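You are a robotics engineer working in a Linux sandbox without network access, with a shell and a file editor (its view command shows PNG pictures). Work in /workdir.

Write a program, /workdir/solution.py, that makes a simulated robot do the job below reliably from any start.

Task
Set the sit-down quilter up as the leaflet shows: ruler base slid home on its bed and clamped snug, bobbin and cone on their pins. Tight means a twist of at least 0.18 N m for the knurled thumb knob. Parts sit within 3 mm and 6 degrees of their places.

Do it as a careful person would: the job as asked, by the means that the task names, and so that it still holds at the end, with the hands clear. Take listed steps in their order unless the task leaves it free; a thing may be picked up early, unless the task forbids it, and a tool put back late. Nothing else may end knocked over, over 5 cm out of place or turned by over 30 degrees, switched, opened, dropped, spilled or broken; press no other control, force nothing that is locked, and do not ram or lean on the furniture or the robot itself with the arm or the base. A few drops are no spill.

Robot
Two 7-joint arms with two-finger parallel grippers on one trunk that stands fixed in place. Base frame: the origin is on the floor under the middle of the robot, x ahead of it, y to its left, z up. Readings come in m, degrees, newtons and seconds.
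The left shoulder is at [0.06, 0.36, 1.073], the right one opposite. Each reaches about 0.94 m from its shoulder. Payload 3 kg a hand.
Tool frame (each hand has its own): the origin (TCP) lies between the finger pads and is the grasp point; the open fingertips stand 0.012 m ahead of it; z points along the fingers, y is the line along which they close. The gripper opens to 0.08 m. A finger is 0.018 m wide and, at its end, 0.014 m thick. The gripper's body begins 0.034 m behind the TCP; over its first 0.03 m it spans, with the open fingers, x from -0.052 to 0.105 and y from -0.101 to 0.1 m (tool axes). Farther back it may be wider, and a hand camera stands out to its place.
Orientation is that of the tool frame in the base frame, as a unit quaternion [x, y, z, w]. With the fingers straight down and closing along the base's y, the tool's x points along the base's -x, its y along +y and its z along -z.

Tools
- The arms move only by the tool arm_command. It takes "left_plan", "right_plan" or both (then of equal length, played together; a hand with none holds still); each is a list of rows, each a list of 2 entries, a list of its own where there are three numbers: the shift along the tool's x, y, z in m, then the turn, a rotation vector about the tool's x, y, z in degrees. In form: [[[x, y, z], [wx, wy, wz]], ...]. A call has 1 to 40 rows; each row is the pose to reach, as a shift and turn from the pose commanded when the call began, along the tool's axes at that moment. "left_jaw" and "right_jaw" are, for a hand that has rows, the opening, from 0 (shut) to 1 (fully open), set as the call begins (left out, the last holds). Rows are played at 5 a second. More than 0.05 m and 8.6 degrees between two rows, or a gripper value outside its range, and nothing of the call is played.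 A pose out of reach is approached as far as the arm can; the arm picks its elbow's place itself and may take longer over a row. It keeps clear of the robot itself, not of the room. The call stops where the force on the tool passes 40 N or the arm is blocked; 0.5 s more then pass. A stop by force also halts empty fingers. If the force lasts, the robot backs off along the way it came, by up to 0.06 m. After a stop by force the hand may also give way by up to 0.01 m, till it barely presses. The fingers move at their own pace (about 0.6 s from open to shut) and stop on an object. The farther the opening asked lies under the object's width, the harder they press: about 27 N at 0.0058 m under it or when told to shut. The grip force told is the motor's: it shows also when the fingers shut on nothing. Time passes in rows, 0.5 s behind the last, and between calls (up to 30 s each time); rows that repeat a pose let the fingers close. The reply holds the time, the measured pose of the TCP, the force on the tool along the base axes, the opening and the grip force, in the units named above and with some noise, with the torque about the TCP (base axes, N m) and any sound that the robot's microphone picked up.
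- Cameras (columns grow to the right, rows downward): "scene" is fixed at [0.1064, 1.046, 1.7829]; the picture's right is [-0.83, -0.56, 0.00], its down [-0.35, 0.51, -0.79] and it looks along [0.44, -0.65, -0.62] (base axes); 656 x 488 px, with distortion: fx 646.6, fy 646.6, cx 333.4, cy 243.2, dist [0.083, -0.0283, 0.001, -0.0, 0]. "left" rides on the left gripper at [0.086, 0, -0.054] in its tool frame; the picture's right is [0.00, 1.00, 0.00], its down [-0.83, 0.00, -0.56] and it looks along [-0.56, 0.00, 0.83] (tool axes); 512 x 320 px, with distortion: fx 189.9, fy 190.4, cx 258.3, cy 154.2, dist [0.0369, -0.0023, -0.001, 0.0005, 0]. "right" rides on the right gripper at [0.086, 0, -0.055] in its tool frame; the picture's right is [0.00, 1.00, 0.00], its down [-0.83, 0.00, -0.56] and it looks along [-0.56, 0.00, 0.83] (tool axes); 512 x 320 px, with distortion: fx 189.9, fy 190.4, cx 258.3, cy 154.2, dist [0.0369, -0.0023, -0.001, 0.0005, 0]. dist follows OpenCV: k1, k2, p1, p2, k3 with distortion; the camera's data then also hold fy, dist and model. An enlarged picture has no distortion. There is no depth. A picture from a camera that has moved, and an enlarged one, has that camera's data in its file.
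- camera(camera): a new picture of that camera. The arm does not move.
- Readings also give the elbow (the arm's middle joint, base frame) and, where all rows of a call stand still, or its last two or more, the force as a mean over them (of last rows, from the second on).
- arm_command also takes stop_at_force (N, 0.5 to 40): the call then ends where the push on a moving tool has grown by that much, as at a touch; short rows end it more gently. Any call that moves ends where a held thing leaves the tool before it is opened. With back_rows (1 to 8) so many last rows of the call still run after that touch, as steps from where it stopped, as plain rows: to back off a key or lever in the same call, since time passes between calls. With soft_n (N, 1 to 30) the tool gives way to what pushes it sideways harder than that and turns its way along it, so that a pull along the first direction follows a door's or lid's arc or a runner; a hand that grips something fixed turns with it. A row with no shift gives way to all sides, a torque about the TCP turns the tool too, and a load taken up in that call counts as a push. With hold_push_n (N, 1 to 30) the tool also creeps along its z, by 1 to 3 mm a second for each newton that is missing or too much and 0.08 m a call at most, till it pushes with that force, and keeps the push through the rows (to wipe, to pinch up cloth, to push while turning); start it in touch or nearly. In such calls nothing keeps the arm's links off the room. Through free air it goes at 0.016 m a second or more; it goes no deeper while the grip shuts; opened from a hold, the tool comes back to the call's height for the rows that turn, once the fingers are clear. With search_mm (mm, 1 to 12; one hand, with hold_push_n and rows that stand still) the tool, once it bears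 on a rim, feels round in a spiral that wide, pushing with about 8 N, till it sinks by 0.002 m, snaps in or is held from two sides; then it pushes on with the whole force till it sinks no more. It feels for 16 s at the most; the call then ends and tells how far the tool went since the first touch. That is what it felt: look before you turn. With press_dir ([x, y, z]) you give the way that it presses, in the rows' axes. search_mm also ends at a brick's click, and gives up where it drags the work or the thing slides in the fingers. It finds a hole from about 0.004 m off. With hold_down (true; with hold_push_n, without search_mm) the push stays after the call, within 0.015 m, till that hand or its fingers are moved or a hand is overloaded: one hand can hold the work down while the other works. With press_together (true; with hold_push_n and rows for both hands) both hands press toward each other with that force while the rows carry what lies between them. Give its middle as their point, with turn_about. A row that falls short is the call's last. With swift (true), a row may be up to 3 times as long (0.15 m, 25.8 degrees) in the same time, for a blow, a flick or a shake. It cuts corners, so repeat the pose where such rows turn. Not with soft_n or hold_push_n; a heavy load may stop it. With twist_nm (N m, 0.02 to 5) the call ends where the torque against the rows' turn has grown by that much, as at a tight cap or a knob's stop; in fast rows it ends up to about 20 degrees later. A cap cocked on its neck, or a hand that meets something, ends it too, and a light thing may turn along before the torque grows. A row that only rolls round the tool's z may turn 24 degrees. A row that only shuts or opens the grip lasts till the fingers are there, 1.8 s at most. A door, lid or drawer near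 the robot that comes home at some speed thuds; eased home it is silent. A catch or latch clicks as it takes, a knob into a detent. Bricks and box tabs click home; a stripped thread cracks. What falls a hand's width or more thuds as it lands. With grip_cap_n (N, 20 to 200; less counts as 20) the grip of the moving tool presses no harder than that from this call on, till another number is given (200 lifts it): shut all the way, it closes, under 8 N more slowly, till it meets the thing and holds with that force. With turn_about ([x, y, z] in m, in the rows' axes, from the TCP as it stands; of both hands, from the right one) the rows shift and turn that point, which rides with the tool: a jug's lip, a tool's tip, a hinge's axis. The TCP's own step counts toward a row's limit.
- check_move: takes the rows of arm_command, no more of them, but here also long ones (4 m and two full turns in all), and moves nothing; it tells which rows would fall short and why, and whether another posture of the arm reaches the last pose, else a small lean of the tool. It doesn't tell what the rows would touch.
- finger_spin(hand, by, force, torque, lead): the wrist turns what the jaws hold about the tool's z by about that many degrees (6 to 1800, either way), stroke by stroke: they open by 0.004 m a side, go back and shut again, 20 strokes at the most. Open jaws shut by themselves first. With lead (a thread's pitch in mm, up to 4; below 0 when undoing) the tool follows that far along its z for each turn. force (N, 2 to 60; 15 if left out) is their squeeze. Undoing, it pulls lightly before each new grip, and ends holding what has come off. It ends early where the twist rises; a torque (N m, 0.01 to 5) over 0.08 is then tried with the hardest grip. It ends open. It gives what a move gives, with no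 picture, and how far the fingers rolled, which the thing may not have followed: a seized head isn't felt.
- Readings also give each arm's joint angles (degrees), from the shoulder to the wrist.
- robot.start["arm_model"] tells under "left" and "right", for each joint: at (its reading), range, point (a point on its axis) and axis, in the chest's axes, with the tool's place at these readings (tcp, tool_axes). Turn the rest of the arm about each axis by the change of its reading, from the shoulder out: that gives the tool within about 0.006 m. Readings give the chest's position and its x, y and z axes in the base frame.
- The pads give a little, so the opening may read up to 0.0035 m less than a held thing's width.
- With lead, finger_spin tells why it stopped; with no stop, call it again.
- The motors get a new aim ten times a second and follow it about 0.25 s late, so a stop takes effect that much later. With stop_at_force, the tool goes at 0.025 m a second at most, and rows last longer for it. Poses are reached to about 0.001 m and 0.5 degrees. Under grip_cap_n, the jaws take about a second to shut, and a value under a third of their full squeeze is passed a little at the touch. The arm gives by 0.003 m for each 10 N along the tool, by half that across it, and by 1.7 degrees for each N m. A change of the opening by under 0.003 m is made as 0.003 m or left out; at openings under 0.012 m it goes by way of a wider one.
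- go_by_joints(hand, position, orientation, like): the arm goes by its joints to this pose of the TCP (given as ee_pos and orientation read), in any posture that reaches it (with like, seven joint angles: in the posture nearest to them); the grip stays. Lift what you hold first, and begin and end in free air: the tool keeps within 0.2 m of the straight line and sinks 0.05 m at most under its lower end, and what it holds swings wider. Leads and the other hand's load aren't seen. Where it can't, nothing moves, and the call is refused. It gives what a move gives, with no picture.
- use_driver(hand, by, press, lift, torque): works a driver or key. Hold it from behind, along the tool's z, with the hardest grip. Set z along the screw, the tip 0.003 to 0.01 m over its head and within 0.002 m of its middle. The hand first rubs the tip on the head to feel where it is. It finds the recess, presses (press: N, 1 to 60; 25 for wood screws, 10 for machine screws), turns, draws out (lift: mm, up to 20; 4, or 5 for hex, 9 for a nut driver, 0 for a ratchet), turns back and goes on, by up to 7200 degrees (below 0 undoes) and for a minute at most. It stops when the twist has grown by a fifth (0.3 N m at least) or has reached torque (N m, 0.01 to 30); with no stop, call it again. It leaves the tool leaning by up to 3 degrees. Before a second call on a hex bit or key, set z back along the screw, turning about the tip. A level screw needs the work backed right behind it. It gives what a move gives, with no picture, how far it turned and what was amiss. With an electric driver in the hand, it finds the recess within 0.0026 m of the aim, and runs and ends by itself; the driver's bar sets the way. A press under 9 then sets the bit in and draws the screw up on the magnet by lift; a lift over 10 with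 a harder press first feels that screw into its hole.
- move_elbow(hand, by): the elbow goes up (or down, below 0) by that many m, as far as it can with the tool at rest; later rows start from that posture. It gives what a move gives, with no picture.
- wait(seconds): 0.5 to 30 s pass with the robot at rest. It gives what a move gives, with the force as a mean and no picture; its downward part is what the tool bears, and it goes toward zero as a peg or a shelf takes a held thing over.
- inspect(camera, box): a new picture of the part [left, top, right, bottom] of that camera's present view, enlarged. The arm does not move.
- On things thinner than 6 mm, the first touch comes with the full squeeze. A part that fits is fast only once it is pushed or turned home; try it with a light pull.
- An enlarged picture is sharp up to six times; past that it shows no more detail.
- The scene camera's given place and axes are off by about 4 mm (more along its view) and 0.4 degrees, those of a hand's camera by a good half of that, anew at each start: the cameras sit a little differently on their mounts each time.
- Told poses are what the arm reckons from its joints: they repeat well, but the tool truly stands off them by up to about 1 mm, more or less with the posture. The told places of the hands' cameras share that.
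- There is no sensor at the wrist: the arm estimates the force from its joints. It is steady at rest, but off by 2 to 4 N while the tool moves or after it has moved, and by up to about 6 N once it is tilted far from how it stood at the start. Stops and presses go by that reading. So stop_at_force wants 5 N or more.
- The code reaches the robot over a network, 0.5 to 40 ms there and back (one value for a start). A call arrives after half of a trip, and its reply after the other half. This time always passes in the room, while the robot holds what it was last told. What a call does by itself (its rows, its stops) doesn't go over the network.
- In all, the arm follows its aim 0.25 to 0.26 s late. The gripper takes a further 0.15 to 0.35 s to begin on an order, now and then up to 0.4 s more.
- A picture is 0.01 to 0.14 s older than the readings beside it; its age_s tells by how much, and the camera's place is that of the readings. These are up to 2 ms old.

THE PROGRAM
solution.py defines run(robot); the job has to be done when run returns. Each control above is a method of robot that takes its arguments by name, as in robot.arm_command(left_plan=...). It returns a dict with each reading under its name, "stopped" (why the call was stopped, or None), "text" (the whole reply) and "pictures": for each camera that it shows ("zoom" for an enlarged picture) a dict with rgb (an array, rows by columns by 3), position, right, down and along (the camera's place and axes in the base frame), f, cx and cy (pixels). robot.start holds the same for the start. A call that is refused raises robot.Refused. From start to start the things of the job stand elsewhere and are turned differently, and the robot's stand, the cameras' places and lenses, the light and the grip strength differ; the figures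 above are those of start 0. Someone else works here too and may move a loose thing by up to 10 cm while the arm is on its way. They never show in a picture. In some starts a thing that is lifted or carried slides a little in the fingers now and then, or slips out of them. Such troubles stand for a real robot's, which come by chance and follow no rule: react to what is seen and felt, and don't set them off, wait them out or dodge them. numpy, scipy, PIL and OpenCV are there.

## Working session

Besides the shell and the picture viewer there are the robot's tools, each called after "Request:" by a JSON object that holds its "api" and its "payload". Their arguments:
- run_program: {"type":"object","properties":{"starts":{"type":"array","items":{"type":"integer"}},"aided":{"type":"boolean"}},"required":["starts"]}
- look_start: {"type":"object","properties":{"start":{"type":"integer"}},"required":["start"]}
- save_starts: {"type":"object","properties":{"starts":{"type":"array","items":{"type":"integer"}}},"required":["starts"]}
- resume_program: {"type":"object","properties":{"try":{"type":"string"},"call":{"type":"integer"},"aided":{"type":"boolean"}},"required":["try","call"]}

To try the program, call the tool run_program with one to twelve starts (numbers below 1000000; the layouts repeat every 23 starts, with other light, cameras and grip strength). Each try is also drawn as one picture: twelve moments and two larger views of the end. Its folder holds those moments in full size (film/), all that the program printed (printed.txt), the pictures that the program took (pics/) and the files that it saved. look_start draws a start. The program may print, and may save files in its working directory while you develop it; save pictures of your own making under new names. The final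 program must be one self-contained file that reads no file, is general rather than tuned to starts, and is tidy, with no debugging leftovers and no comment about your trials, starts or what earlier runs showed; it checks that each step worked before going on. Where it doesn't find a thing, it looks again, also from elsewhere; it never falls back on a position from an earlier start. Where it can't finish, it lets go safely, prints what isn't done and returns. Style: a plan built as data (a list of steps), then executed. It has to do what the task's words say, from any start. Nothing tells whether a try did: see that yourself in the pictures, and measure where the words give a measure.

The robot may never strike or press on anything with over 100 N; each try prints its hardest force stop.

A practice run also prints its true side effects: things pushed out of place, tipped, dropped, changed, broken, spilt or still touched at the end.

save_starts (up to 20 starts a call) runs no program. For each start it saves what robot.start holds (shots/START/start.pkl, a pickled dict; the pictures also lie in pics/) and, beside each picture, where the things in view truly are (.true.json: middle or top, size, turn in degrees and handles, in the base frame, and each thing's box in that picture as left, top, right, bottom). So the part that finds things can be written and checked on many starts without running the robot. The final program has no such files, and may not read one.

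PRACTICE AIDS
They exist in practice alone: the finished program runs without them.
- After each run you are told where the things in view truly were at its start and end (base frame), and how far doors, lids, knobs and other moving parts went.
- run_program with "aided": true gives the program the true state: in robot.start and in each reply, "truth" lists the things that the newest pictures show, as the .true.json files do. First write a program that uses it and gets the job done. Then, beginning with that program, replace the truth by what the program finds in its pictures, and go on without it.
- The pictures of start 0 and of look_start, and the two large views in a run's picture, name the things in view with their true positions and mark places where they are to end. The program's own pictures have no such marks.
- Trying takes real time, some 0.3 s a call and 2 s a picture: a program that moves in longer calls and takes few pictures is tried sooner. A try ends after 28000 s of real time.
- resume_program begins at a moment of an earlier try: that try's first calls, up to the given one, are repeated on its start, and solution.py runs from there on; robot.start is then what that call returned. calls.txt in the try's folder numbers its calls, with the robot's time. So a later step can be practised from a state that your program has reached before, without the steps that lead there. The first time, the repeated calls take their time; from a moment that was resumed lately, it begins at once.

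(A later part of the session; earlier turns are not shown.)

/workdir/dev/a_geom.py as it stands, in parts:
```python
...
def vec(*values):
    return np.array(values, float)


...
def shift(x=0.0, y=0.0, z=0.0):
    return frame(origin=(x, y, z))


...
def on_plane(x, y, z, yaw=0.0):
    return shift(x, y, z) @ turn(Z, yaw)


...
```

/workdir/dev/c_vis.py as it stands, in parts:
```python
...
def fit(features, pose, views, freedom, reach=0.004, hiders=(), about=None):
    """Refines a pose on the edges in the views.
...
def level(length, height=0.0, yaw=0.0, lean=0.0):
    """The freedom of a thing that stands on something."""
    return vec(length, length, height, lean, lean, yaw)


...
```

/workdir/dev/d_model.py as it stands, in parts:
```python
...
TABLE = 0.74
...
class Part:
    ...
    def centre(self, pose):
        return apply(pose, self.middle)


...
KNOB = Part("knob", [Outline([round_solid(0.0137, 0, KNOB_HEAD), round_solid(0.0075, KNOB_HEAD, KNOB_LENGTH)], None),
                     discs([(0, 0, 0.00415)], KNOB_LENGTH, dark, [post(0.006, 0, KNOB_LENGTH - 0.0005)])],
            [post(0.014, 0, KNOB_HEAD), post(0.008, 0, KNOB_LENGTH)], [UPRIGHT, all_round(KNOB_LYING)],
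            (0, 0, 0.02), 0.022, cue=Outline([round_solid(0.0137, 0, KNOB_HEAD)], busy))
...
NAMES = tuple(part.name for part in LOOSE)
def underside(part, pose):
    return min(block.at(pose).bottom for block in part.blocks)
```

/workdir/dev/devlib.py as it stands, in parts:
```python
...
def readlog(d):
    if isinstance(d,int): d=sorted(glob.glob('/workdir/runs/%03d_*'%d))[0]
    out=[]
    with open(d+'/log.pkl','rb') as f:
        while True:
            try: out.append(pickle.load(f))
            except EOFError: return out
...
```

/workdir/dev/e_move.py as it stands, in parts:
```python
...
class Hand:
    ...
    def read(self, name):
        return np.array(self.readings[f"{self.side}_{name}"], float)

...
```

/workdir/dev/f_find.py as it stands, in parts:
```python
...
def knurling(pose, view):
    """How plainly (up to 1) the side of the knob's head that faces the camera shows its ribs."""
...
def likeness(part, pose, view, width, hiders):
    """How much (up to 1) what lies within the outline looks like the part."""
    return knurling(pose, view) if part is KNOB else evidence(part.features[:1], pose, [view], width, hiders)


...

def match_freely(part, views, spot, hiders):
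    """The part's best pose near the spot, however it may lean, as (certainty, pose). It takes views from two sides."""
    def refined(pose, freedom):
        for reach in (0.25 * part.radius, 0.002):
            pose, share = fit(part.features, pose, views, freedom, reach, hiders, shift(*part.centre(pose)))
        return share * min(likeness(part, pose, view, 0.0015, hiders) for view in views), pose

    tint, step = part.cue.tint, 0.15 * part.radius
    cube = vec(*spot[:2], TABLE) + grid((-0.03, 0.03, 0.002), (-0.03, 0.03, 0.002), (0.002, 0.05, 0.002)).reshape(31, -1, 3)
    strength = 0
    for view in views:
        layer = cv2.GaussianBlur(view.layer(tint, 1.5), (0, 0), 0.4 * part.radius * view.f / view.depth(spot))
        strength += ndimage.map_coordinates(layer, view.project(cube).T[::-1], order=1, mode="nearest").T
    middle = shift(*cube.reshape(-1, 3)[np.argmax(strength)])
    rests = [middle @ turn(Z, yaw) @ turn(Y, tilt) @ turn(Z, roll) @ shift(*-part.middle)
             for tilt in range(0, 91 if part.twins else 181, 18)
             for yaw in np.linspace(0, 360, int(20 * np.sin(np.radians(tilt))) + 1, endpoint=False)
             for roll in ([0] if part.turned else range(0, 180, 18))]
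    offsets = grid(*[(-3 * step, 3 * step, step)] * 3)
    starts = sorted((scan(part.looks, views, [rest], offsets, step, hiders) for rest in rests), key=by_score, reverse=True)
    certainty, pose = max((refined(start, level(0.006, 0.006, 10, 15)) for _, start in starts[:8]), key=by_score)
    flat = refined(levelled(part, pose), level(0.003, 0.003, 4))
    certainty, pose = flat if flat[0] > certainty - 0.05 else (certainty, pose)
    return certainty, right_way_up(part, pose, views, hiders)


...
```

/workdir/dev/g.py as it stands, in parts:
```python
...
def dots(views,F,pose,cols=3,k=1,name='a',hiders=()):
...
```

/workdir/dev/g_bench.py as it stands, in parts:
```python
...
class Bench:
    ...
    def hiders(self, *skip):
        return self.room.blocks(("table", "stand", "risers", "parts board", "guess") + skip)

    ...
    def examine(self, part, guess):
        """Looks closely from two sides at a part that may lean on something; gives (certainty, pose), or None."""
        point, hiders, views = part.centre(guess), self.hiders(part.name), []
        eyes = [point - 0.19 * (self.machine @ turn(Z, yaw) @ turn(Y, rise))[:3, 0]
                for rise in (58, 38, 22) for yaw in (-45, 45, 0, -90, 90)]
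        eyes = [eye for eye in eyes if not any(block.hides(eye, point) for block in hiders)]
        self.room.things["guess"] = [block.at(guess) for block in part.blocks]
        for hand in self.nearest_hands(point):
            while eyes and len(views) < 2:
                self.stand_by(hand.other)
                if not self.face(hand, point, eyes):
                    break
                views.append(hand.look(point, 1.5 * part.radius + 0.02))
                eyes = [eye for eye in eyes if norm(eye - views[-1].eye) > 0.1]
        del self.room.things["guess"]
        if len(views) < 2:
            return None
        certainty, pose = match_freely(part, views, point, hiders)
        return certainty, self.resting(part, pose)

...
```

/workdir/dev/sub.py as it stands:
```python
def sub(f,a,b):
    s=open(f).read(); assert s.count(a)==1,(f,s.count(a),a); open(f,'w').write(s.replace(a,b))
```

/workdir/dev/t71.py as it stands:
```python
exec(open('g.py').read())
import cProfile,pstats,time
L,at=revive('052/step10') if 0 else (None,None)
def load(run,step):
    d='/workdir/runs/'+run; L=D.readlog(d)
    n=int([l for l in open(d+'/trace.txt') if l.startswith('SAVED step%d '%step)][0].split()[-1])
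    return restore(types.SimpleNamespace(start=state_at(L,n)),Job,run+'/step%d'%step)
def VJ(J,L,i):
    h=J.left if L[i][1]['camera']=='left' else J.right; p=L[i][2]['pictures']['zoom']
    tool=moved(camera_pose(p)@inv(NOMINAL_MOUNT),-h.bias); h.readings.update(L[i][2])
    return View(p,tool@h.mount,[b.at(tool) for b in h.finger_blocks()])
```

```bash
cd /workdir/dev; for s in 40 27 42 34; do echo == $s; grep -E "^STEP|FORCED|TROUBLE|^drag|^park|examined|TWIST|^plan" ../runs/063_start$s/trace.txt | cut -c1-150 | tail -32; done; cat t105.py
```

```text
== 40
plan bobbin right 0.37 6 [[0.0, 0.0, -1.0], [0.0, 0.0, -1.0]]
plan clamp jaw right 0.86 2 [[-0.13, -0.11, -0.98], [0.98, -0.0, -0.17]]
plan washer right 0.95 5 [[0.23, -0.41, -0.88], [0.88, -0.12, -0.45]]
  examined knob 0.39 [ 0.61  -0.068  0.763] 9 -0.0062
  examined knob 0.34 [ 0.61  -0.068  0.762] 11 -0.0068
  examined knob 0.54 [ 0.609 -0.068  0.749] 0 -0.0194
TROUBLE the knob cannot be moved out of the way
plan cone right 0.74 6 [[0.13, 0.22, -0.97], [0.13, 0.22, -0.97]]
  examined knob 0.5 [ 0.609 -0.068  0.748] 0 -0.0196
plan bobbin right 0.37 6 [[0.0, 0.0, -1.0], [0.0, 0.0, -1.0]]
plan clamp jaw right 0.86 2 [[-0.13, -0.11, -0.98], [0.98, -0.0, -0.17]]
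plan washer right 0.95 5 [[0.23, -0.41, -0.88], [0.88, -0.12, -0.45]]
  examined knob 0.32 [ 0.609 -0.068  0.762] 0 -0.0062
  examined knob 0.54 [ 0.609 -0.067  0.749] 0 -0.019
TROUBLE the knob cannot be moved out of the way
plan cone right 0.74 6 [[0.13, 0.22, -0.97], [0.13, 0.22, -0.97]]
  examined knob 0.34 [ 0.609 -0.068  0.763] 0 -0.0054
  examined knob 0.55 [ 0.609 -0.068  0.749] 0 -0.0192
plan bobbin right 0.37 6 [[0.0, 0.0, -1.0], [0.0, 0.0, -1.0]]
plan clamp jaw right 0.86 2 [[-0.13, -0.11, -0.98], [0.98, -0.0, -0.17]]
plan washer right 0.95 5 [[0.23, -0.41, -0.88], [0.88, -0.12, -0.45]]
  examined knob 0.5 [ 0.609 -0.068  0.749] 0 -0.019
TROUBLE the knob cannot be moved out of the way
plan cone right 0.74 6 [[0.13, 0.22, -0.97], [0.13, 0.22, -0.97]]
  examined knob 0.38 [ 0.61  -0.067  0.763] 10 -0.0059
  examined knob 0.56 [ 0.609 -0.068  0.749] 0 -0.019
plan bobbin right 0.37 6 [[0.0, 0.0, -1.0], [0.0, 0.0, -1.0]]
plan clamp jaw right 0.86 2 [[-0.13, -0.11, -0.98], [0.98, -0.0, -0.17]]
plan washer right 0.95 5 [[0.23, -0.41, -0.88], [0.88, -0.12, -0.45]]
  examined knob 0.33 [ 0.609 -0.067  0.762] 7 -0.0066
  examined knob 0.58 [ 0.608 -0.068  0.749] 0 -0.0192
TROUBLE the knob cannot be moved out of the way
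== 27
plan clamp jaw right 2.57 6 [[-0.0, 0.0, -1.0], [0.0, 0.0, -1.0]]
park clamp jaw [-0.06 -0.49  0.  ] 2.57
plan clamp jaw right 1.18 6 [[-0.34, 0.0, -0.94], [0.94, -0.0, -0.34]]
plan clamp jaw right 1.57 2 [[-0.13, 0.11, -0.98], [0.98, -0.0, -0.17]]
plan clamp jaw right 1.47 6 [[-0.13, -0.11, -0.98], [0.98, -0.0, -0.17]]
plan clamp jaw right 2.24 4 [[0.34, -0.0, -0.94], [0.94, -0.0, -0.34]]
plan clamp jaw right 2.57 6 [[-0.0, 0.0, -1.0], [0.0, 0.0, -1.0]]
plan clamp jaw right 1.46 4 [[-0.13, -0.11, -0.98], [0.98, -0.0, -0.17]]
plan washer left 1.61 6 [[0.47, 0.0, -0.88], [0.88, 0.12, -0.45]]
STEP put the ruler base on the bed
plan ruler base left 0.39 1 [[-0.0, -0.0, -1.0], [0.0, 0.0, -1.0]]
plan ruler base left 0.4 1 [[0.0, 0.0, -1.0], [0.0, 0.0, -1.0]]
FORCED DROP ruler base [0.693 0.369 0.881] over 0.058
TROUBLE the left arm was stopped on its way (forced drop)
plan ruler base left 0.17 1 [[-0.0, -0.0, -1.0], [0.0, 0.0, -1.0]]
STEP slide the ruler base home
TROUBLE the ruler base is not home
STEP put the clamp jaw on its rods
plan clamp jaw right 1.4 4 [[-0.13, -0.11, -0.98], [0.98, -0.0, -0.17]]
FORCED DROP clamp jaw [ 0.613 -0.101  0.864] over 0.087
TROUBLE the right arm was stopped on its way (forced drop)
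  examined clamp jaw 0.8 [ 0.677 -0.036  0.752] 9 0.0
  examined clamp jaw 0.81 [ 0.677 -0.036  0.752] 9 0.0
TROUBLE no hand can bring the clamp jaw to its place
  examined clamp jaw 0.82 [ 0.677 -0.037  0.752] 9 0.0
TROUBLE no hand can bring the clamp jaw to its place
  examined clamp jaw 0.83 [ 0.677 -0.037  0.752] 9 0.0
TROUBLE no hand can bring the clamp jaw to its place
  examined clamp jaw 0.84 [ 0.677 -0.036  0.752] 9 0.0
TROUBLE no hand can bring the clamp jaw to its place
  examined clamp jaw 0.84 [ 0.677 -0.036  0.752] 9 0.0
TROUBLE no hand can bring the clamp jaw to its place
== 42
plan washer right 0.85 1 [[-0.33, 0.09, -0.94], [0.94, 0.09, -0.33]]
plan washer left 0.75 6 [[-0.33, -0.09, -0.94], [0.94, -0.0, -0.34]]
plan washer left 0.88 6 [[-0.34, 0.0, -0.94], [0.94, -0.0, -0.34]]
plan washer left 0.81 6 [[-0.34, 0.0, -0.94], [0.94, -0.0, -0.34]]
plan washer right 1.17 6 [[0.0, 0.17, -0.98], [0.98, 0.04, -0.17]]
plan washer left 0.83 6 [[-0.33, 0.09, -0.94], [0.94, 0.09, -0.33]]
plan washer right 0.85 1 [[-0.33, 0.09, -0.94], [0.94, 0.09, -0.33]]
plan washer left 0.87 6 [[-0.33, 0.09, -0.94], [0.94, 0.09, -0.33]]
  examined washer 0.89 [ 0.666 -0.032  0.751] 2 0.0
TROUBLE no hand can bring the washer to its place
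plan washer right 0.85 4 [[-0.3, 0.17, -0.94], [0.94, 0.09, -0.33]]
plan washer right 0.85 1 [[-0.33, 0.09, -0.94], [0.94, 0.09, -0.33]]
plan washer left 0.75 6 [[-0.33, -0.09, -0.94], [0.94, -0.0, -0.34]]
plan washer left 0.88 6 [[-0.34, 0.0, -0.94], [0.94, -0.0, -0.34]]
plan washer left 0.81 6 [[-0.34, 0.0, -0.94], [0.94, -0.0, -0.34]]
plan washer right 1.17 6 [[0.0, 0.17, -0.98], [0.98, 0.04, -0.17]]
plan washer left 0.83 6 [[-0.33, 0.09, -0.94], [0.94, 0.09, -0.33]]
plan washer right 0.85 1 [[-0.33, 0.09, -0.94], [0.94, 0.09, -0.33]]
plan washer left 0.87 6 [[-0.33, 0.09, -0.94], [0.94, 0.09, -0.33]]
  examined washer 0.9 [ 0.666 -0.032  0.751] 2 0.0
TROUBLE no hand can bring the washer to its place
plan washer right 0.85 4 [[-0.3, 0.17, -0.94], [0.94, 0.09, -0.33]]
plan washer right 0.85 1 [[-0.33, 0.09, -0.94], [0.94, 0.09, -0.33]]
plan washer left 0.75 6 [[-0.33, -0.09, -0.94], [0.94, -0.0, -0.34]]
plan washer left 0.88 6 [[-0.34, 0.0, -0.94], [0.94, -0.0, -0.34]]
plan washer left 0.81 6 [[-0.34, 0.0, -0.94], [0.94, -0.0, -0.34]]
plan washer right 1.17 6 [[0.0, 0.17, -0.98], [0.98, 0.04, -0.17]]
plan washer left 0.83 6 [[-0.33, 0.09, -0.94], [0.94, 0.09, -0.33]]
plan washer right 0.85 1 [[-0.33, 0.09, -0.94], [0.94, 0.09, -0.33]]
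plan washer left 0.87 6 [[-0.33, 0.09, -0.94], [0.94, 0.09, -0.33]]
  examined washer 0.91 [ 0.666 -0.032  0.751] 2 0.0
TROUBLE no hand can bring the washer to its place
== 34
plan clamp jaw left 1.59 1 [[-0.17, 0.0, -0.98], [0.98, -0.01, -0.17]]
STEP put the washer on the stud
plan washer left 1.2 6 [[0.41, 0.23, -0.88], [0.88, 0.12, -0.45]]
FORCED DROP washer [0.594 0.004 0.857] over 0.108
TROUBLE the left arm was stopped on its way (forced drop)
drag washer [('right', 0.08, 0.43)] [-0.01  0.04  0.  ] 0.002
  examined washer 0.94 [0.615 0.035 0.747] 24 0.0
plan washer left 1.33 1 [[0.13, -0.17, -0.98], [0.94, -0.09, -0.33]]
plan washer left 1.33 1 [[0.13, -0.17, -0.98], [0.94, -0.09, -0.33]]
  examined washer 0.97 [0.616 0.034 0.747] 24 0.0
plan washer left 0.76 6 [[-0.33, -0.09, -0.94], [0.94, -0.09, -0.33]]
plan washer left 1.97 1 [[0.15, -0.0, -0.99], [-0.26, 0.0, -0.97]]
park washer [-0.17  0.16  0.  ] 1.97
plan washer left 1.97 1 [[0.15, -0.0, -0.99], [-0.26, 0.0, -0.97]]
plan washer left 0.76 6 [[-0.33, -0.09, -0.94], [0.94, -0.09, -0.33]]
plan washer left 0.76 6 [[-0.33, -0.09, -0.94], [0.94, -0.09, -0.33]]
STEP put the knob on the stud
plan knob left 0.74 1 [[0.56, -0.39, -0.73], [0.68, -0.0, -0.73]]
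STEP tighten the knob
  TWIST [0.29 0.28 0.29 0.24 0.21 0.36] 0.28 -0.1
STEP set the clamp jaw straight
STEP see that the ruler base is still home
STEP put the bobbin on its pin
plan bobbin right 0.44 6 [[0.0, -0.0, -1.0], [0.0, -0.0, -1.0]]
STEP put the cone on its pin
plan cone right 0.7 6 [[0.0, -0.0, -1.0], [0.0, -0.0, -1.0]]
TROUBLE the right arm was stopped on its way (stopped (right hand): the held thing left the tool; the commanded pose is now the measured one)
TROUBLE the cone is not to be seen
TROUBLE the cone is not to be seen
TROUBLE the cone is not to be seen
TROUBLE the cone is not to be seen
TROUBLE the cone is not to be seen
exec(open('t71.py').read())
import re
for d in sorted(glob.glob('/workdir/runs/'+sys.argv[1])):
    run=d.split('/')[-1]; lines=open(d+'/trace.txt').read().split('\n')
    ex=[i for i,l in enumerate(lines) if 'examined knob' in l]
    if not ex: continue
    L=D.readlog(d); J=load(run,1); done=[]; ims=[]
    for i in ex:
        n=max(int(m.group(1)) for l in lines[:i] for m in [re.match(r'\[(\d+)\]',l)] if m)
        ins=[k for k in range(max(n-40,0),min(n+2,len(L))) if L[k][0]=='inspect'][-2:]
        vs=[VJ(J,L,k) for k in ins]; p=np.array(lines[i].split('[')[1].split(']')[0].split(),float)
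        if min(v.depth(p) for v in vs)<0.08: continue
        if any(norm(p-q)<0.004 for q in done): continue
        done.append(p); t=time.time()
        c,pose=match_freely(KNOB,vs,p,J.hiders(*NAMES[1:]))
        print(run,ins,lines[i].strip()[14:],'->',round(c,2),KNOB.centre(pose).round(3),round(norm(lean_of(KNOB,pose))),round(underside(KNOB,pose)-TABLE,4),[round(knurling(pose,v),2) for v in vs])
```

```bash
cd /workdir/dev; grep -n -E "^STEP|FORCED|TROUBLE|examined|match knob|close knob|hold knob" ../runs/063_start40/trace.txt | cut -c1-140 | sed -n 1,50p; time python3 t105.py '063_start40'
```

```text
1:STEP find the machine and its parts
26:    match knob [ 0.613 -0.071  0.768] 0.74 0.85
27:    match knob [ 0.613 -0.071  0.768] 0.748 0.86
28:    match knob [ 0.613 -0.071  0.768] 0.74 0.69
29:    match knob [ 0.613 -0.071  0.768] 0.748 0.72
32:STEP clear the way
65:  close knob 0.85 0.89 [ 0.0004 -0.0003  0.0008]
67:  close knob 0.76 0.88 [0.     0.0001 0.    ]
71:  hold knob 0.32 [ 0. -0.  0.] [-0. -0. -0.] 0.53 [ 0.7 -0.2  1.7] [-0.   3.7 -0.1]
74:TROUBLE the right arm was stopped on its way (stopped (right hand): the held thing left the tool; the commanded pose is now the measured 
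86:    match knob [ 0.612 -0.072  0.76 ] 0.74 0.62
87:    match knob [ 0.612 -0.072  0.76 ] 0.748 0.61
88:    match knob [ 0.612 -0.072  0.76 ] 0.74 0.19
89:    match knob [ 0.612 -0.072  0.76 ] 0.748 0.17
90:    match knob [ 0.611 -0.07   0.766] 0.74 0.67
91:    match knob [ 0.611 -0.07   0.766] 0.748 0.66
92:    match knob [ 0.611 -0.07   0.766] 0.74 0.19
93:    match knob [ 0.611 -0.07   0.766] 0.748 0.19
94:    match knob [ 0.607 -0.018  0.766] 0.74 0.16
95:    match knob [ 0.607 -0.018  0.766] 0.748 0.17
96:    match knob [ 0.607 -0.018  0.766] 0.756 0.15
97:    match knob [ 0.607 -0.018  0.766] 0.74 0.17
98:    match knob [ 0.607 -0.018  0.766] 0.748 0.16
99:    match knob [ 0.607 -0.018  0.766] 0.756 0.21
100:    match knob [ 0.719 -0.09   0.766] 0.74 0.02
101:    match knob [ 0.719 -0.09   0.766] 0.758 0.06
102:    match knob [ 0.719 -0.09   0.766] 0.74 0.19
103:    match knob [ 0.719 -0.09   0.766] 0.758 0.13
104:    match knob [0.575 0.062 0.766] 0.74 0.2
105:    match knob [0.575 0.062 0.766] 0.748 0.15
106:    match knob [0.575 0.062 0.766] 0.756 0.13
107:    match knob [0.575 0.062 0.766] 0.74 0.22
108:    match knob [0.575 0.062 0.766] 0.748 0.21
109:    match knob [0.575 0.062 0.766] 0.756 0.16
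110:    match knob [0.623 0.05  0.766] 0.74 0.0
111:    match knob [0.623 0.05  0.766] 0.748 0.09
112:    match knob [0.623 0.05  0.766] 0.756 0.0
113:    match knob [0.623 0.05  0.766] 0.74 0.02
114:    match knob [0.623 0.05  0.766] 0.748 0.06
115:    match knob [0.623 0.05  0.766] 0.756 0.07
126:  examined knob 0.55 [ 0.608 -0.068  0.749] 0 -0.0193
133:    match knob [ 0.608 -0.068  0.749] 0.74 0.59
134:    match knob [ 0.608 -0.068  0.749] 0.748 0.64
135:    match knob [ 0.608 -0.068  0.749] 0.74 0.21
136:    match knob [ 0.608 -0.068  0.749] 0.748 0.22
137:    match knob [ 0.615 -0.074  0.766] 0.74 0.58
138:    match knob [ 0.615 -0.074  0.766] 0.748 0.6
139:    match knob [ 0.615 -0.074  0.766] 0.74 0.12
140:    match knob [ 0.615 -0.074  0.766] 0.748 0.2
141:    match knob [ 0.607 -0.018  0.766] 0.74 0.19
063_start40 [56, 60] 0.55 [ 0.608 -0.068  0.749] 0 -0.0193 -> 0.58 [ 0.608 -0.068  0.749] 0 -0.0193 [np.float32(0.85), np.float32(0.94)]
063_start40 [83, 87] 0.32 [ 0.609 -0.068  0.763] 0 -0.0051 -> 0.32 [ 0.608 -0.068  0.763] 0 -0.0049 [np.float32(0.79), np.float32(0.66)]
063_start40 [200, 205] 0.39 [ 0.609 -0.068  0.759] 1 -0.0097 -> 0.72 [ 0.609 -0.068  0.768] 0 0.0079 [np.float32(0.91), np.float32(0.85)]
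real	0m16.982s
user	0m16.141s
sys	0m0.313s
```

```bash
cd /workdir/dev; cat > /tmp/t.py <<'E'
exec(open('t71.py').read())
run='063_start40'; L=D.readlog('/workdir/runs/'+run); J=load(run,1)
vs=[VJ(J,L,k) for k in (56,60,83,87)]
p=vec(0.608,-0.068,0.749)
c,pose=match_freely(KNOB,vs[:2],p,J.hiders(*NAMES[1:])); print(pose.round(3))
dots(vs,KNOB.features,pose,cols=2)
up=on_plane(0.609,-0.068,0.748)
for vv in (vs[:2],vs[2:]):
    q,sh=fit(KNOB.features,up,vv,level(0.006,0.006,10,15),0.005); print(sh,q[:3,3],[knurling(q,v) for v in vv])
E
python3 /tmp/t.py
```

```text
Traceback (most recent call last):
  File "/tmp/t.py", line 1, in <module>
    exec(open('t71.py').read())
    ~~~~^^^^^^^^^^^^^^^^^^^^^^^
  File "<string>", line 1, in <module>
  File "<string>", line 3, in <module>
ModuleNotFoundError: No module named 'devlib'
```

View /workdir/pics/a.png

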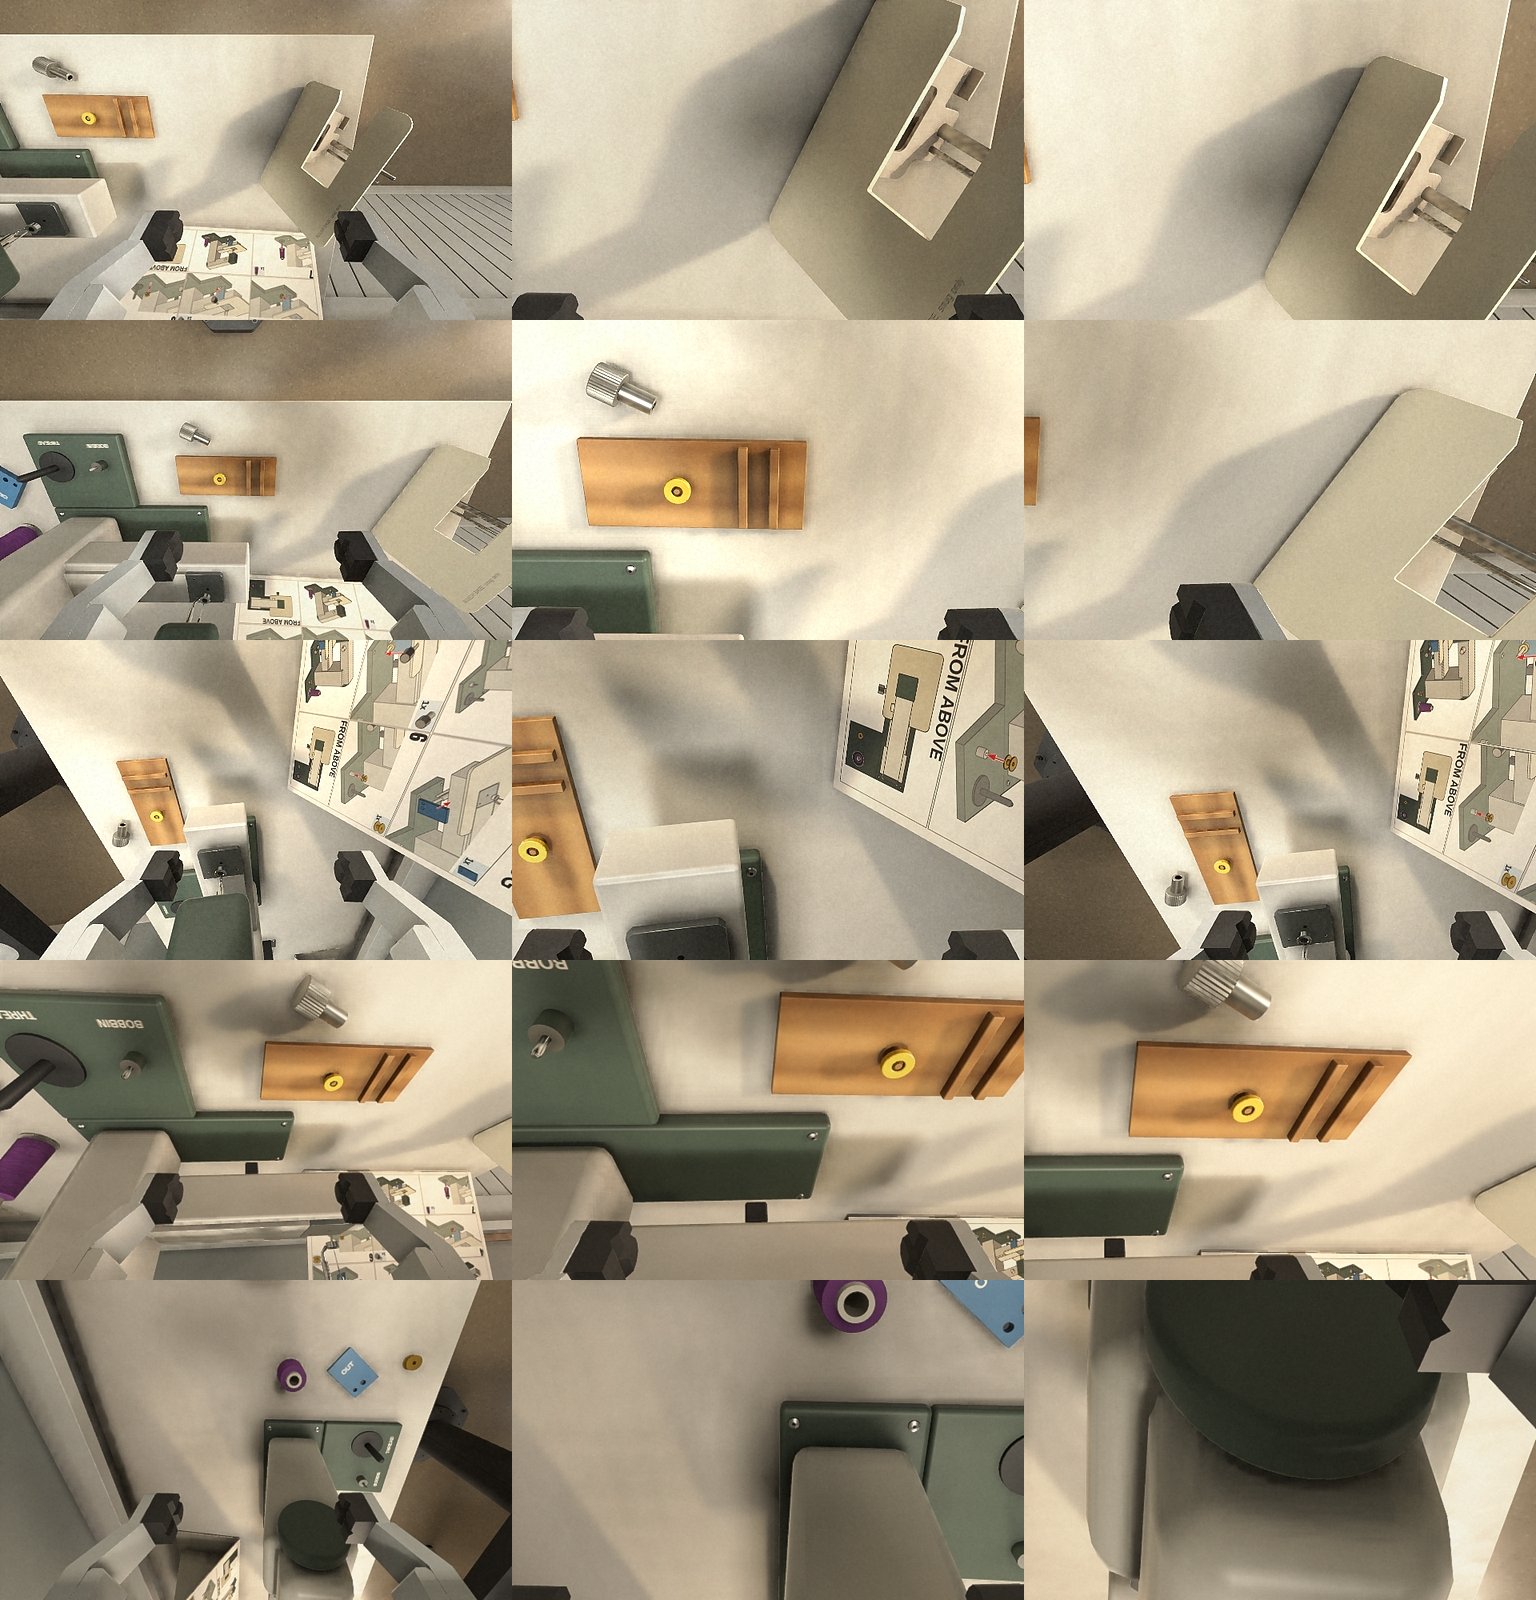

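```bash
cd /workdir/dev; PYTHONPATH=. python3 /tmp/t.py
```

```text
Traceback (most recent call last):
  File "/tmp/t.py", line 1, in <module>
    exec(open('t71.py').read())
    ~~~~^^^^^^^^^^^^^^^^^^^^^^^
  File "<string>", line 1, in <module>
  File "<string>", line 2, in <module>
  File "<string>", line 8, in <module>
ModuleNotFoundError: No module named 'cv2'
```

View /workdir/pics/a.png

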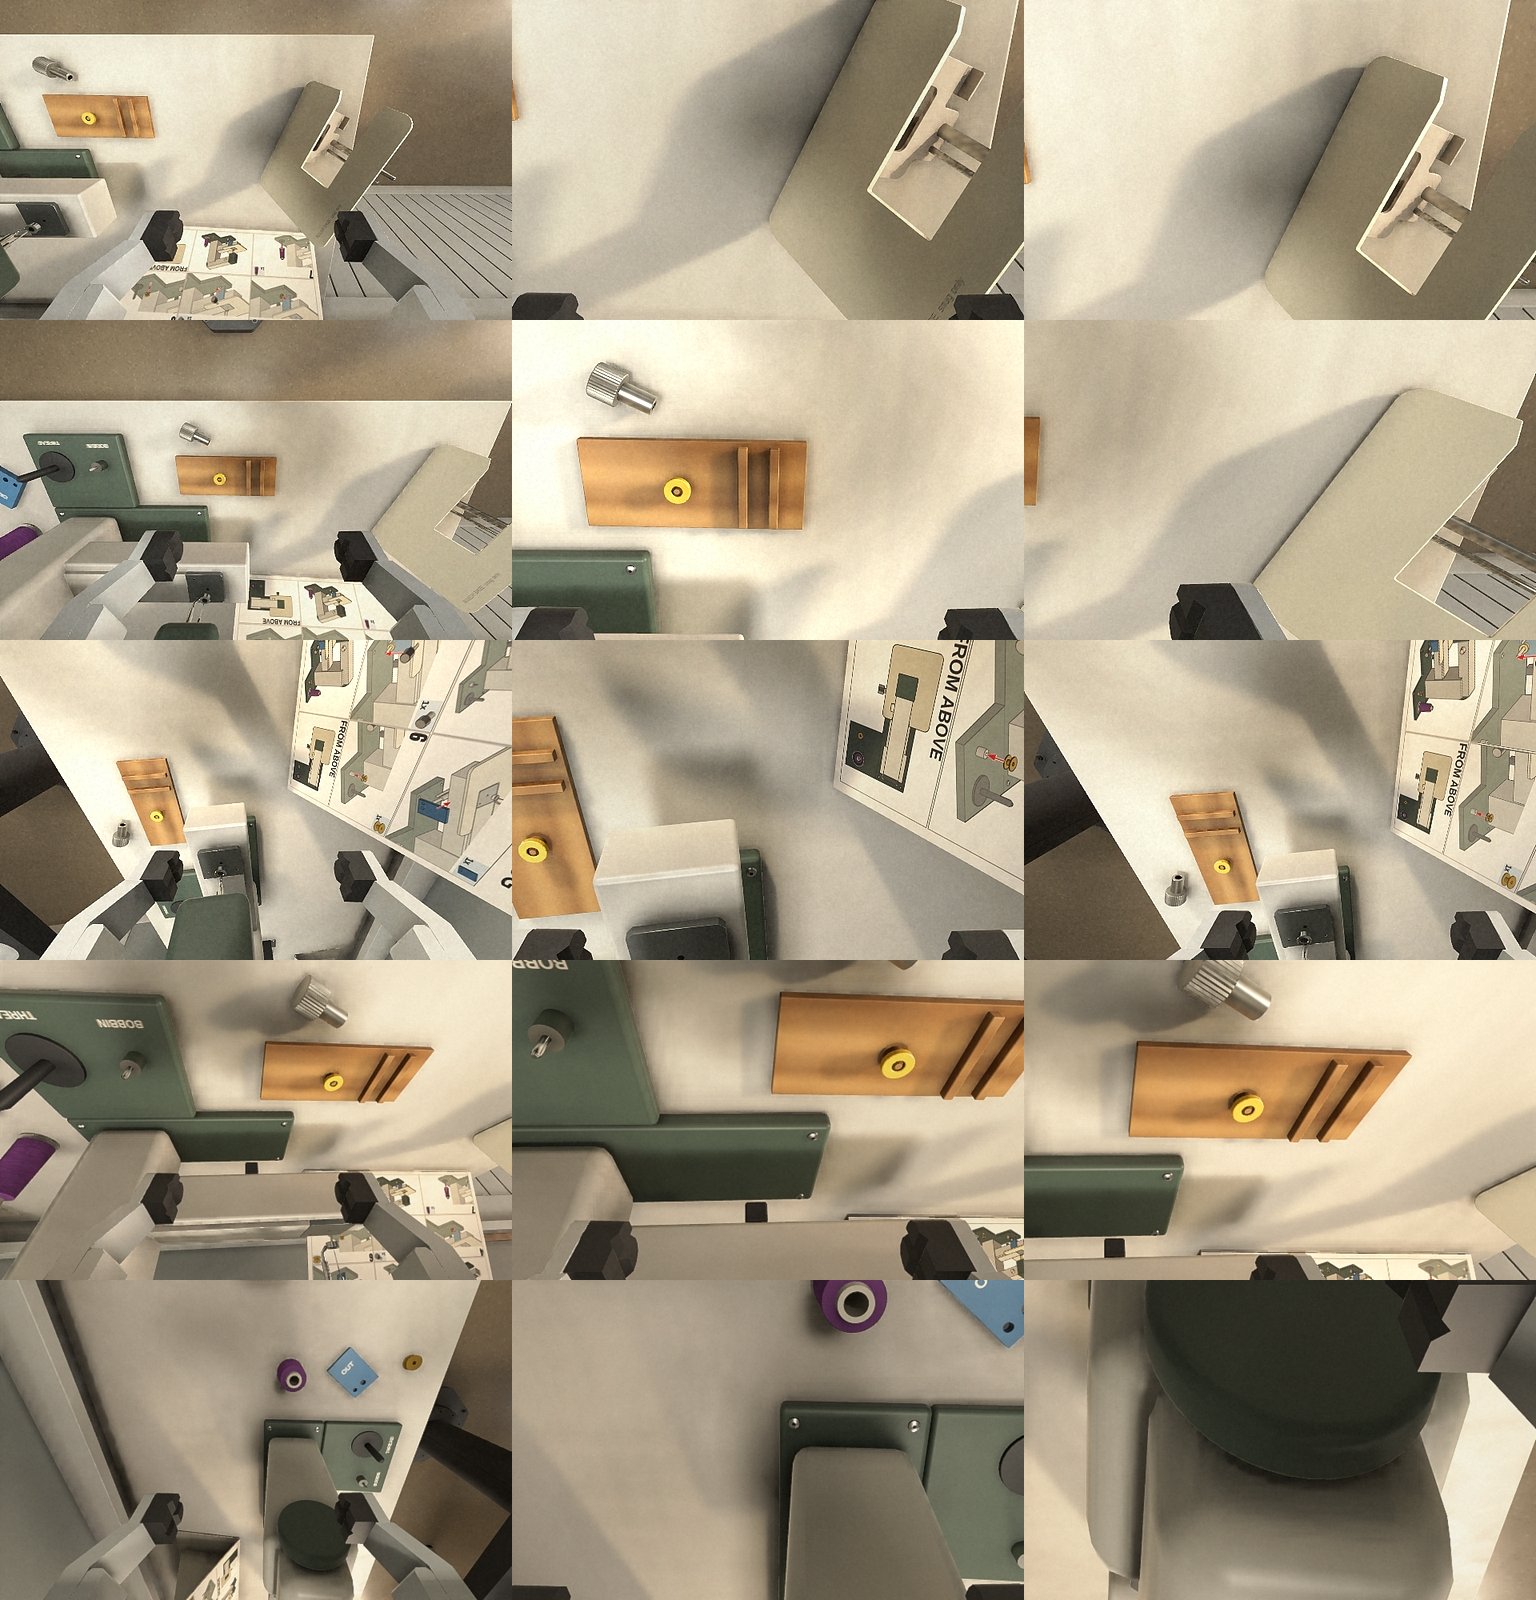

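```bash
cd /workdir/dev; cp /tmp/t.py t120.py; python3 t120.py
```

```text
[[-1.     0.01   0.     0.608]
 [ 0.01   1.    -0.    -0.068]
 [-0.    -0.    -1.     0.769]
 [ 0.     0.     0.     1.   ]]
0.85771346 [ 0.6081 -0.0687  0.748 ] [np.float32(0.81845385), np.float32(0.844541)]
0.76606053 [ 0.6082 -0.0684  0.7477] [np.float32(0.8392044), np.float32(0.68412477)]
```

```bash
cd /workdir/dev; cat sub.py; cat > e1.py <<'E'
from sub import *
sub('f_find.py','''def match_freely(part, views, spot, hiders):
    """The part's best pose near the spot, however it may lean, as (certainty, pose). It takes views from two sides."""
    def refined(pose, freedom):
        for reach in (0.25 * part.radius, 0.002):
            pose, share = fit(part.features, pose, views, freedom, reach, hiders, shift(*part.centre(pose)))
        return share * min(likeness(part, pose, view, 0.0015, hiders) for view in views), pose

    tint, step = part.cue.tint, 0.15 * part.radius
''','''def match_freely(part, views, guess, hiders):
    """The part's best pose near a guess, however it may lean, as (certainty, pose). It takes views from two sides."""
    def refined(pose, freedom):
        for reach in (0.25 * part.radius, 0.002):
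            pose, share = fit(part.features, pose, views, freedom, reach, hiders, shift(*part.centre(pose)))
        sunk = underside(part, pose) < TABLE - 0.004
        return 0.0 if sunk else share * min(likeness(part, pose, view, 0.0015, hiders) for view in views), pose

    tint, step, spot = part.cue.tint, 0.15 * part.radius, part.centre(guess)
''')
sub('f_find.py','''    certainty, pose = max((refined(start, level(0.006, 0.006, 10, 15)) for _, start in starts[:8]), key=by_score)
''','''    starts = [guess] + [start for _, start in starts if underside(part, start) > TABLE - 0.008][:8]
    certainty, pose = max((refined(start, level(0.006, 0.006, 10, 15)) for start in starts), key=by_score)
''')
sub('g_bench.py','match_freely(part, views, point, hiders)','match_freely(part, views, guess, hiders)')
E
python3 e1.py; sed -i 's/c,pose=match_freely(KNOB,vs,p,J.hiders(\*NAMES\[1:\]))/c,pose=match_freely(KNOB,vs,on_plane(p[0],p[1],0.748),J.hiders(*NAMES[1:]))/' t105.py; time python3 t105.py '06[23]_start*'
```

```text
def sub(f,a,b):
    s=open(f).read(); assert s.count(a)==1,(f,s.count(a),a); open(f,'w').write(s.replace(a,b))
062_start19 [400, 409] 0.29 [0.98  0.364 0.766] 41 0.0 -> 0.36 [0.988 0.37  0.778] 0 0.0242 [np.float32(0.92), np.float32(0.81)]
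062_start19 [441, 445] 0.23 [ 0.628 -0.091  0.764] 33 0.0 -> 0.2 [ 0.634 -0.102  0.753] 0 -0.0014 [np.float32(0.42), np.float32(0.44)]
062_start19 [479, 483] 0.14 [0.734 0.116 0.783] 34 0.0204 -> 0.08 [0.758 0.083 0.783] 33 0.02 [np.float32(0.32), np.float32(0.34)]
062_start19 [516, 521] 0.27 [0.976 0.328 0.768] 36 0.0053 -> 0.14 [0.987 0.329 0.769] 0 0.0149 [np.float32(0.37), np.float32(0.35)]
062_start19 [541, 545] 0.16 [ 0.624 -0.26   0.79 ] 34 0.0253 -> 0.05 [ 0.632 -0.224  0.788] 0 0.0335 [np.float32(0.75), np.float32(0.15)]
062_start19 [568, 572] 0.3 [ 0.63  -0.102  0.754] 0 0.0 -> 0.27 [ 0.641 -0.11   0.757] 21 -0.0002 [1, np.float32(0.71)]
062_start19 [584, 585] 0.28 [ 0.857 -0.221  0.772] 0 0.0177 -> 0.0 [ 0.857 -0.221  0.768] 0 0.008 [np.float32(0.0), np.float32(0.0)]
062_start19 [616, 620] 0.27 [0.982 0.317 0.763] 35 0.0 -> 0.08 [0.986 0.318 0.766] 0 0.0064 [np.float32(0.4), np.float32(0.31)]
062_start19 [667, 672] 0.3 [0.982 0.327 0.76 ] 36 -0.0072 -> 0.26 [0.982 0.35  0.768] 30 0.0059 [np.float32(0.74), np.float32(0.75)]
062_start19 [725, 730] 0.27 [ 0.778 -0.202  0.763] 0 0.0092 -> 0.03 [ 0.779 -0.206  0.767] 0 0.0075 [np.float32(0.16), np.float32(0.28)]
062_start19 [777, 784] 0.29 [0.969 0.361 0.761] 27 -0.0072 -> 0.34 [0.988 0.37  0.778] 0 0.0244 [1, np.float32(0.83)]
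062_start19 [855, 859] 0.14 [0.731 0.118 0.786] 36 0.0231 -> 0.01 [0.765 0.082 0.789] 0 0.0352 [np.float32(0.43), np.float32(0.04)]
062_start19 [927, 931] 0.23 [ 0.629 -0.097  0.761] 14 -0.008 -> 0.3 [ 0.633 -0.101  0.751] 0 -0.0032 [np.float32(0.45), np.float32(0.51)]
062_start40 [64, 72] 0.38 [0.908 0.011 0.754] 0 -0.0003 -> 0.0 [0.892 0.049 0.781] 0 0.0129 [np.float32(0.0), np.float32(0.53)]
062_start40 [95, 101] 0.24 [0.901 0.232 0.766] 41 0.0 -> 0.26 [0.905 0.228 0.766] 17 0.0105 [np.float32(0.68), np.float32(0.69)]
062_start40 [118, 122] 0.32 [0.573 0.045 0.762] 0 0.008 -> 0.09 [0.574 0.043 0.759] 0 0.0047 [np.float32(0.19), np.float32(0.32)]
062_start40 [134, 135] 0.37 [ 0.827 -0.319  0.772] 0 0.0177 -> 0.0 [ 0.827 -0.319  0.768] 0 0.008 [np.float32(0.38), np.float32(0.0)]
062_start40 [210, 216] 0.28 [0.893 0.235 0.773] 17 0.0035 -> 0.23 [0.916 0.232 0.775] 16 0.012 [np.float32(0.76), np.float32(0.56)]
062_start40 [225, 226] 0.29 [ 0.81  -0.088  0.772] 0 0.0177 -> 0.0 [ 0.81  -0.088  0.768] 0 0.008 [np.float32(0.55), np.float32(0.29)]
062_start40 [298, 302] 0.6 [0.575 0.042 0.754] 0 0.0 -> 0.11 [0.574 0.043 0.759] 0 0.0046 [np.float32(0.21), np.float32(0.34)]
062_start40 [332, 338] 0.31 [0.906 0.231 0.782] 17 0.0183 -> 0.22 [0.904 0.23  0.773] 0 0.019 [np.float32(0.67), np.float32(0.64)]
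062_start40 [356, 361] 0.15 [ 0.629 -0.403  0.801] 39 0.0366 -> 0.78 [ 0.643 -0.427  0.754] 2 -0.0003 [np.float32(0.99), 1]
062_start40 [380, 386] 0.34 [0.911 0.232 0.764] 37 0.0 -> 0.32 [0.916 0.234 0.778] 10 0.021 [np.float32(0.8), np.float32(0.69)]
062_start40 [458, 463] 0.14 [ 0.633 -0.402  0.784] 0 0.0305 -> 0.74 [ 0.643 -0.426  0.753] 0 -0.0014 [1, np.float32(0.96)]
062_start40 [569, 575] 0.32 [0.902 0.232 0.784] 11 0.0151 -> 0.27 [0.899 0.234 0.786] 41 0.0211 [np.float32(0.86), np.float32(0.6)]
062_start40 [637, 646] 0.05 [ 0.803 -0.377  0.788] 0 0.0342 -> 0.08 [ 0.821 -0.367  0.751] 0 -0.0026 [np.float32(0.24), np.float32(0.16)]
063_start25 [56, 61] 0.08 [ 0.725 -0.269  0.754] 0 0.0 -> 0.05 [ 0.722 -0.267  0.769] 0 0.0085 [np.float32(0.18), np.float32(0.24)]
063_start25 [93, 99] 0.08 [ 0.765 -0.267  0.776] 0 0.0217 -> 0.17 [ 0.805 -0.271  0.764] 35 0.0012 [np.float32(0.37), np.float32(0.32)]
063_start25 [127, 128] 0.31 [0.831 0.011 0.772] 0 0.0177 -> 0.0 [0.831 0.011 0.768] 0 0.008 [np.float32(0.6), np.float32(0.12)]
063_start25 [162, 166] 0.07 [ 0.731 -0.271  0.731] 0 -0.0228 -> 0.05 [ 0.727 -0.268  0.766] 0 0.0061 [np.float32(0.22), np.float32(0.3)]
063_start25 [222, 223] 0.28 [ 0.824 -0.086  0.772] 0 0.0177 -> 0.0 [ 0.823 -0.086  0.768] 0 0.0082 [np.float32(0.57), np.float32(0.0)]
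063_start25 [257, 261] 0.1 [ 0.725 -0.268  0.739] 0 -0.0152 -> 0.23 [ 0.728 -0.269  0.751] 0 -0.0029 [np.float32(0.46), np.float32(0.54)]
063_start25 [381, 387] 0.05 [ 0.756 -0.27   0.777] 0 0.0226 -> 0.09 [ 0.774 -0.275  0.774] 40 0.0107 [np.float32(0.25), np.float32(0.24)]
063_start25 [436, 441] 0.26 [0.882 0.353 0.761] 20 0.0043 -> 0.25 [0.88  0.355 0.761] 21 0.0032 [np.float32(0.73), np.float32(0.61)]
063_start40 [56, 60] 0.55 [ 0.608 -0.068  0.749] 0 -0.0193 -> 0.77 [ 0.608 -0.068  0.768] 0 0.008 [np.float32(0.88), np.float32(0.89)]
063_start40 [83, 87] 0.32 [ 0.609 -0.068  0.763] 0 -0.0051 -> 0.55 [ 0.608 -0.068  0.768] 0 0.0077 [np.float32(0.83), np.float32(0.74)]
063_start40 [200, 205] 0.39 [ 0.609 -0.068  0.759] 1 -0.0097 -> 0.72 [ 0.609 -0.068  0.768] 0 0.0079 [np.float32(0.91), np.float32(0.84)]
063_start42 [66, 70] 0.8 [ 0.597 -0.011  0.754] 0 0.0 -> 0.8 [ 0.597 -0.011  0.754] 0 -0.0 [np.float32(0.95), np.float32(0.93)]
real	2m49.624s
user	2m43.151s
sys	0m0.718s
```

```bash
cd /workdir/dev; cat t78.py; for s in 27 42 34; do grep -n -i -E "cone|jaw|washer" ../runs/063_start$s/printed.txt | head -5; done; ls ../runs/063_start34; python3 t78.py 063_start34 cone | tail -5;  python3 t78.py 063_start27 jaw | tail -3; python3 t78.py 063_start42 washer | tail -3
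```

```text
exec(open('g.py').read())
L=D.readlog('/workdir/runs/'+sys.argv[1]); last=None
for i,(n,k,r) in enumerate(L):
    for t in (r.get('truth') or []):
        if sys.argv[2] in str(t.get('name',t)):
            key=(tuple(np.round(t.get('middle',t.get('centre')),3)),t.get('turn',t.get('yaw')))
            if key!=last: print(i,key,t.get('size'))
            last=key
1:cpu 121 Stopped: no hand can bring the clamp jaw to its place. Not done: put the clamp jaw on its rods; put the washer on the stud; put the knob on the stud; tighten the knob; set the clamp jaw straight; see 
1:cpu 151 Stopped: no hand can bring the washer to its place. Not done: put the washer on the stud; put the knob on the stud; tighten the knob; set the clamp jaw straight; see that the ruler base is still home;
1:cpu 332 Stopped: the cone is not to be seen. Not done: put the cone on its pin; take the hands clear.
calls.txt
film
film.png
log.pkl
pics
printed.txt
solution.py
step0.pkl
step1.pkl
step10.pkl
step11.pkl
step2.pkl
step3.pkl
step4.pkl
step5.pkl
step6.pkl
step7.pkl
step8.pkl
step9.pkl
trace.txt
0 ((np.float64(0.74), np.float64(-0.37), np.float64(0.79)), -1.0) [0.049, 0.049, 0.1]
799 ((np.float64(0.74), np.float64(-0.369), np.float64(0.795)), 7.0) [0.049, 0.049, 0.1]
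801 ((np.float64(0.796), np.float64(-0.44), np.float64(0.761)), 168.0) [0.049, 0.049, 0.1]
802 ((np.float64(0.802), np.float64(-0.438), np.float64(0.76)), -174.0) [0.049, 0.049, 0.1]
328 ((np.float64(0.612), np.float64(-0.148), np.float64(0.861)), -74.0) [0.052, 0.076, 0.01]
329 ((np.float64(0.614), np.float64(-0.101), np.float64(0.864)), -78.0) [0.052, 0.076, 0.01]
330 ((np.float64(0.676), np.float64(-0.037), np.float64(0.752)), 154.0) [0.052, 0.076, 0.01]
459 ((np.float64(0.661), np.float64(0.077), np.float64(0.858)), -94.0) [0.022, 0.021, 0.005]
460 ((np.float64(0.661), np.float64(0.075), np.float64(0.86)), -91.0) [0.022, 0.021, 0.005]
461 ((np.float64(0.667), np.float64(-0.033), np.float64(0.75)), 93.0) [0.022, 0.021, 0.005]
```

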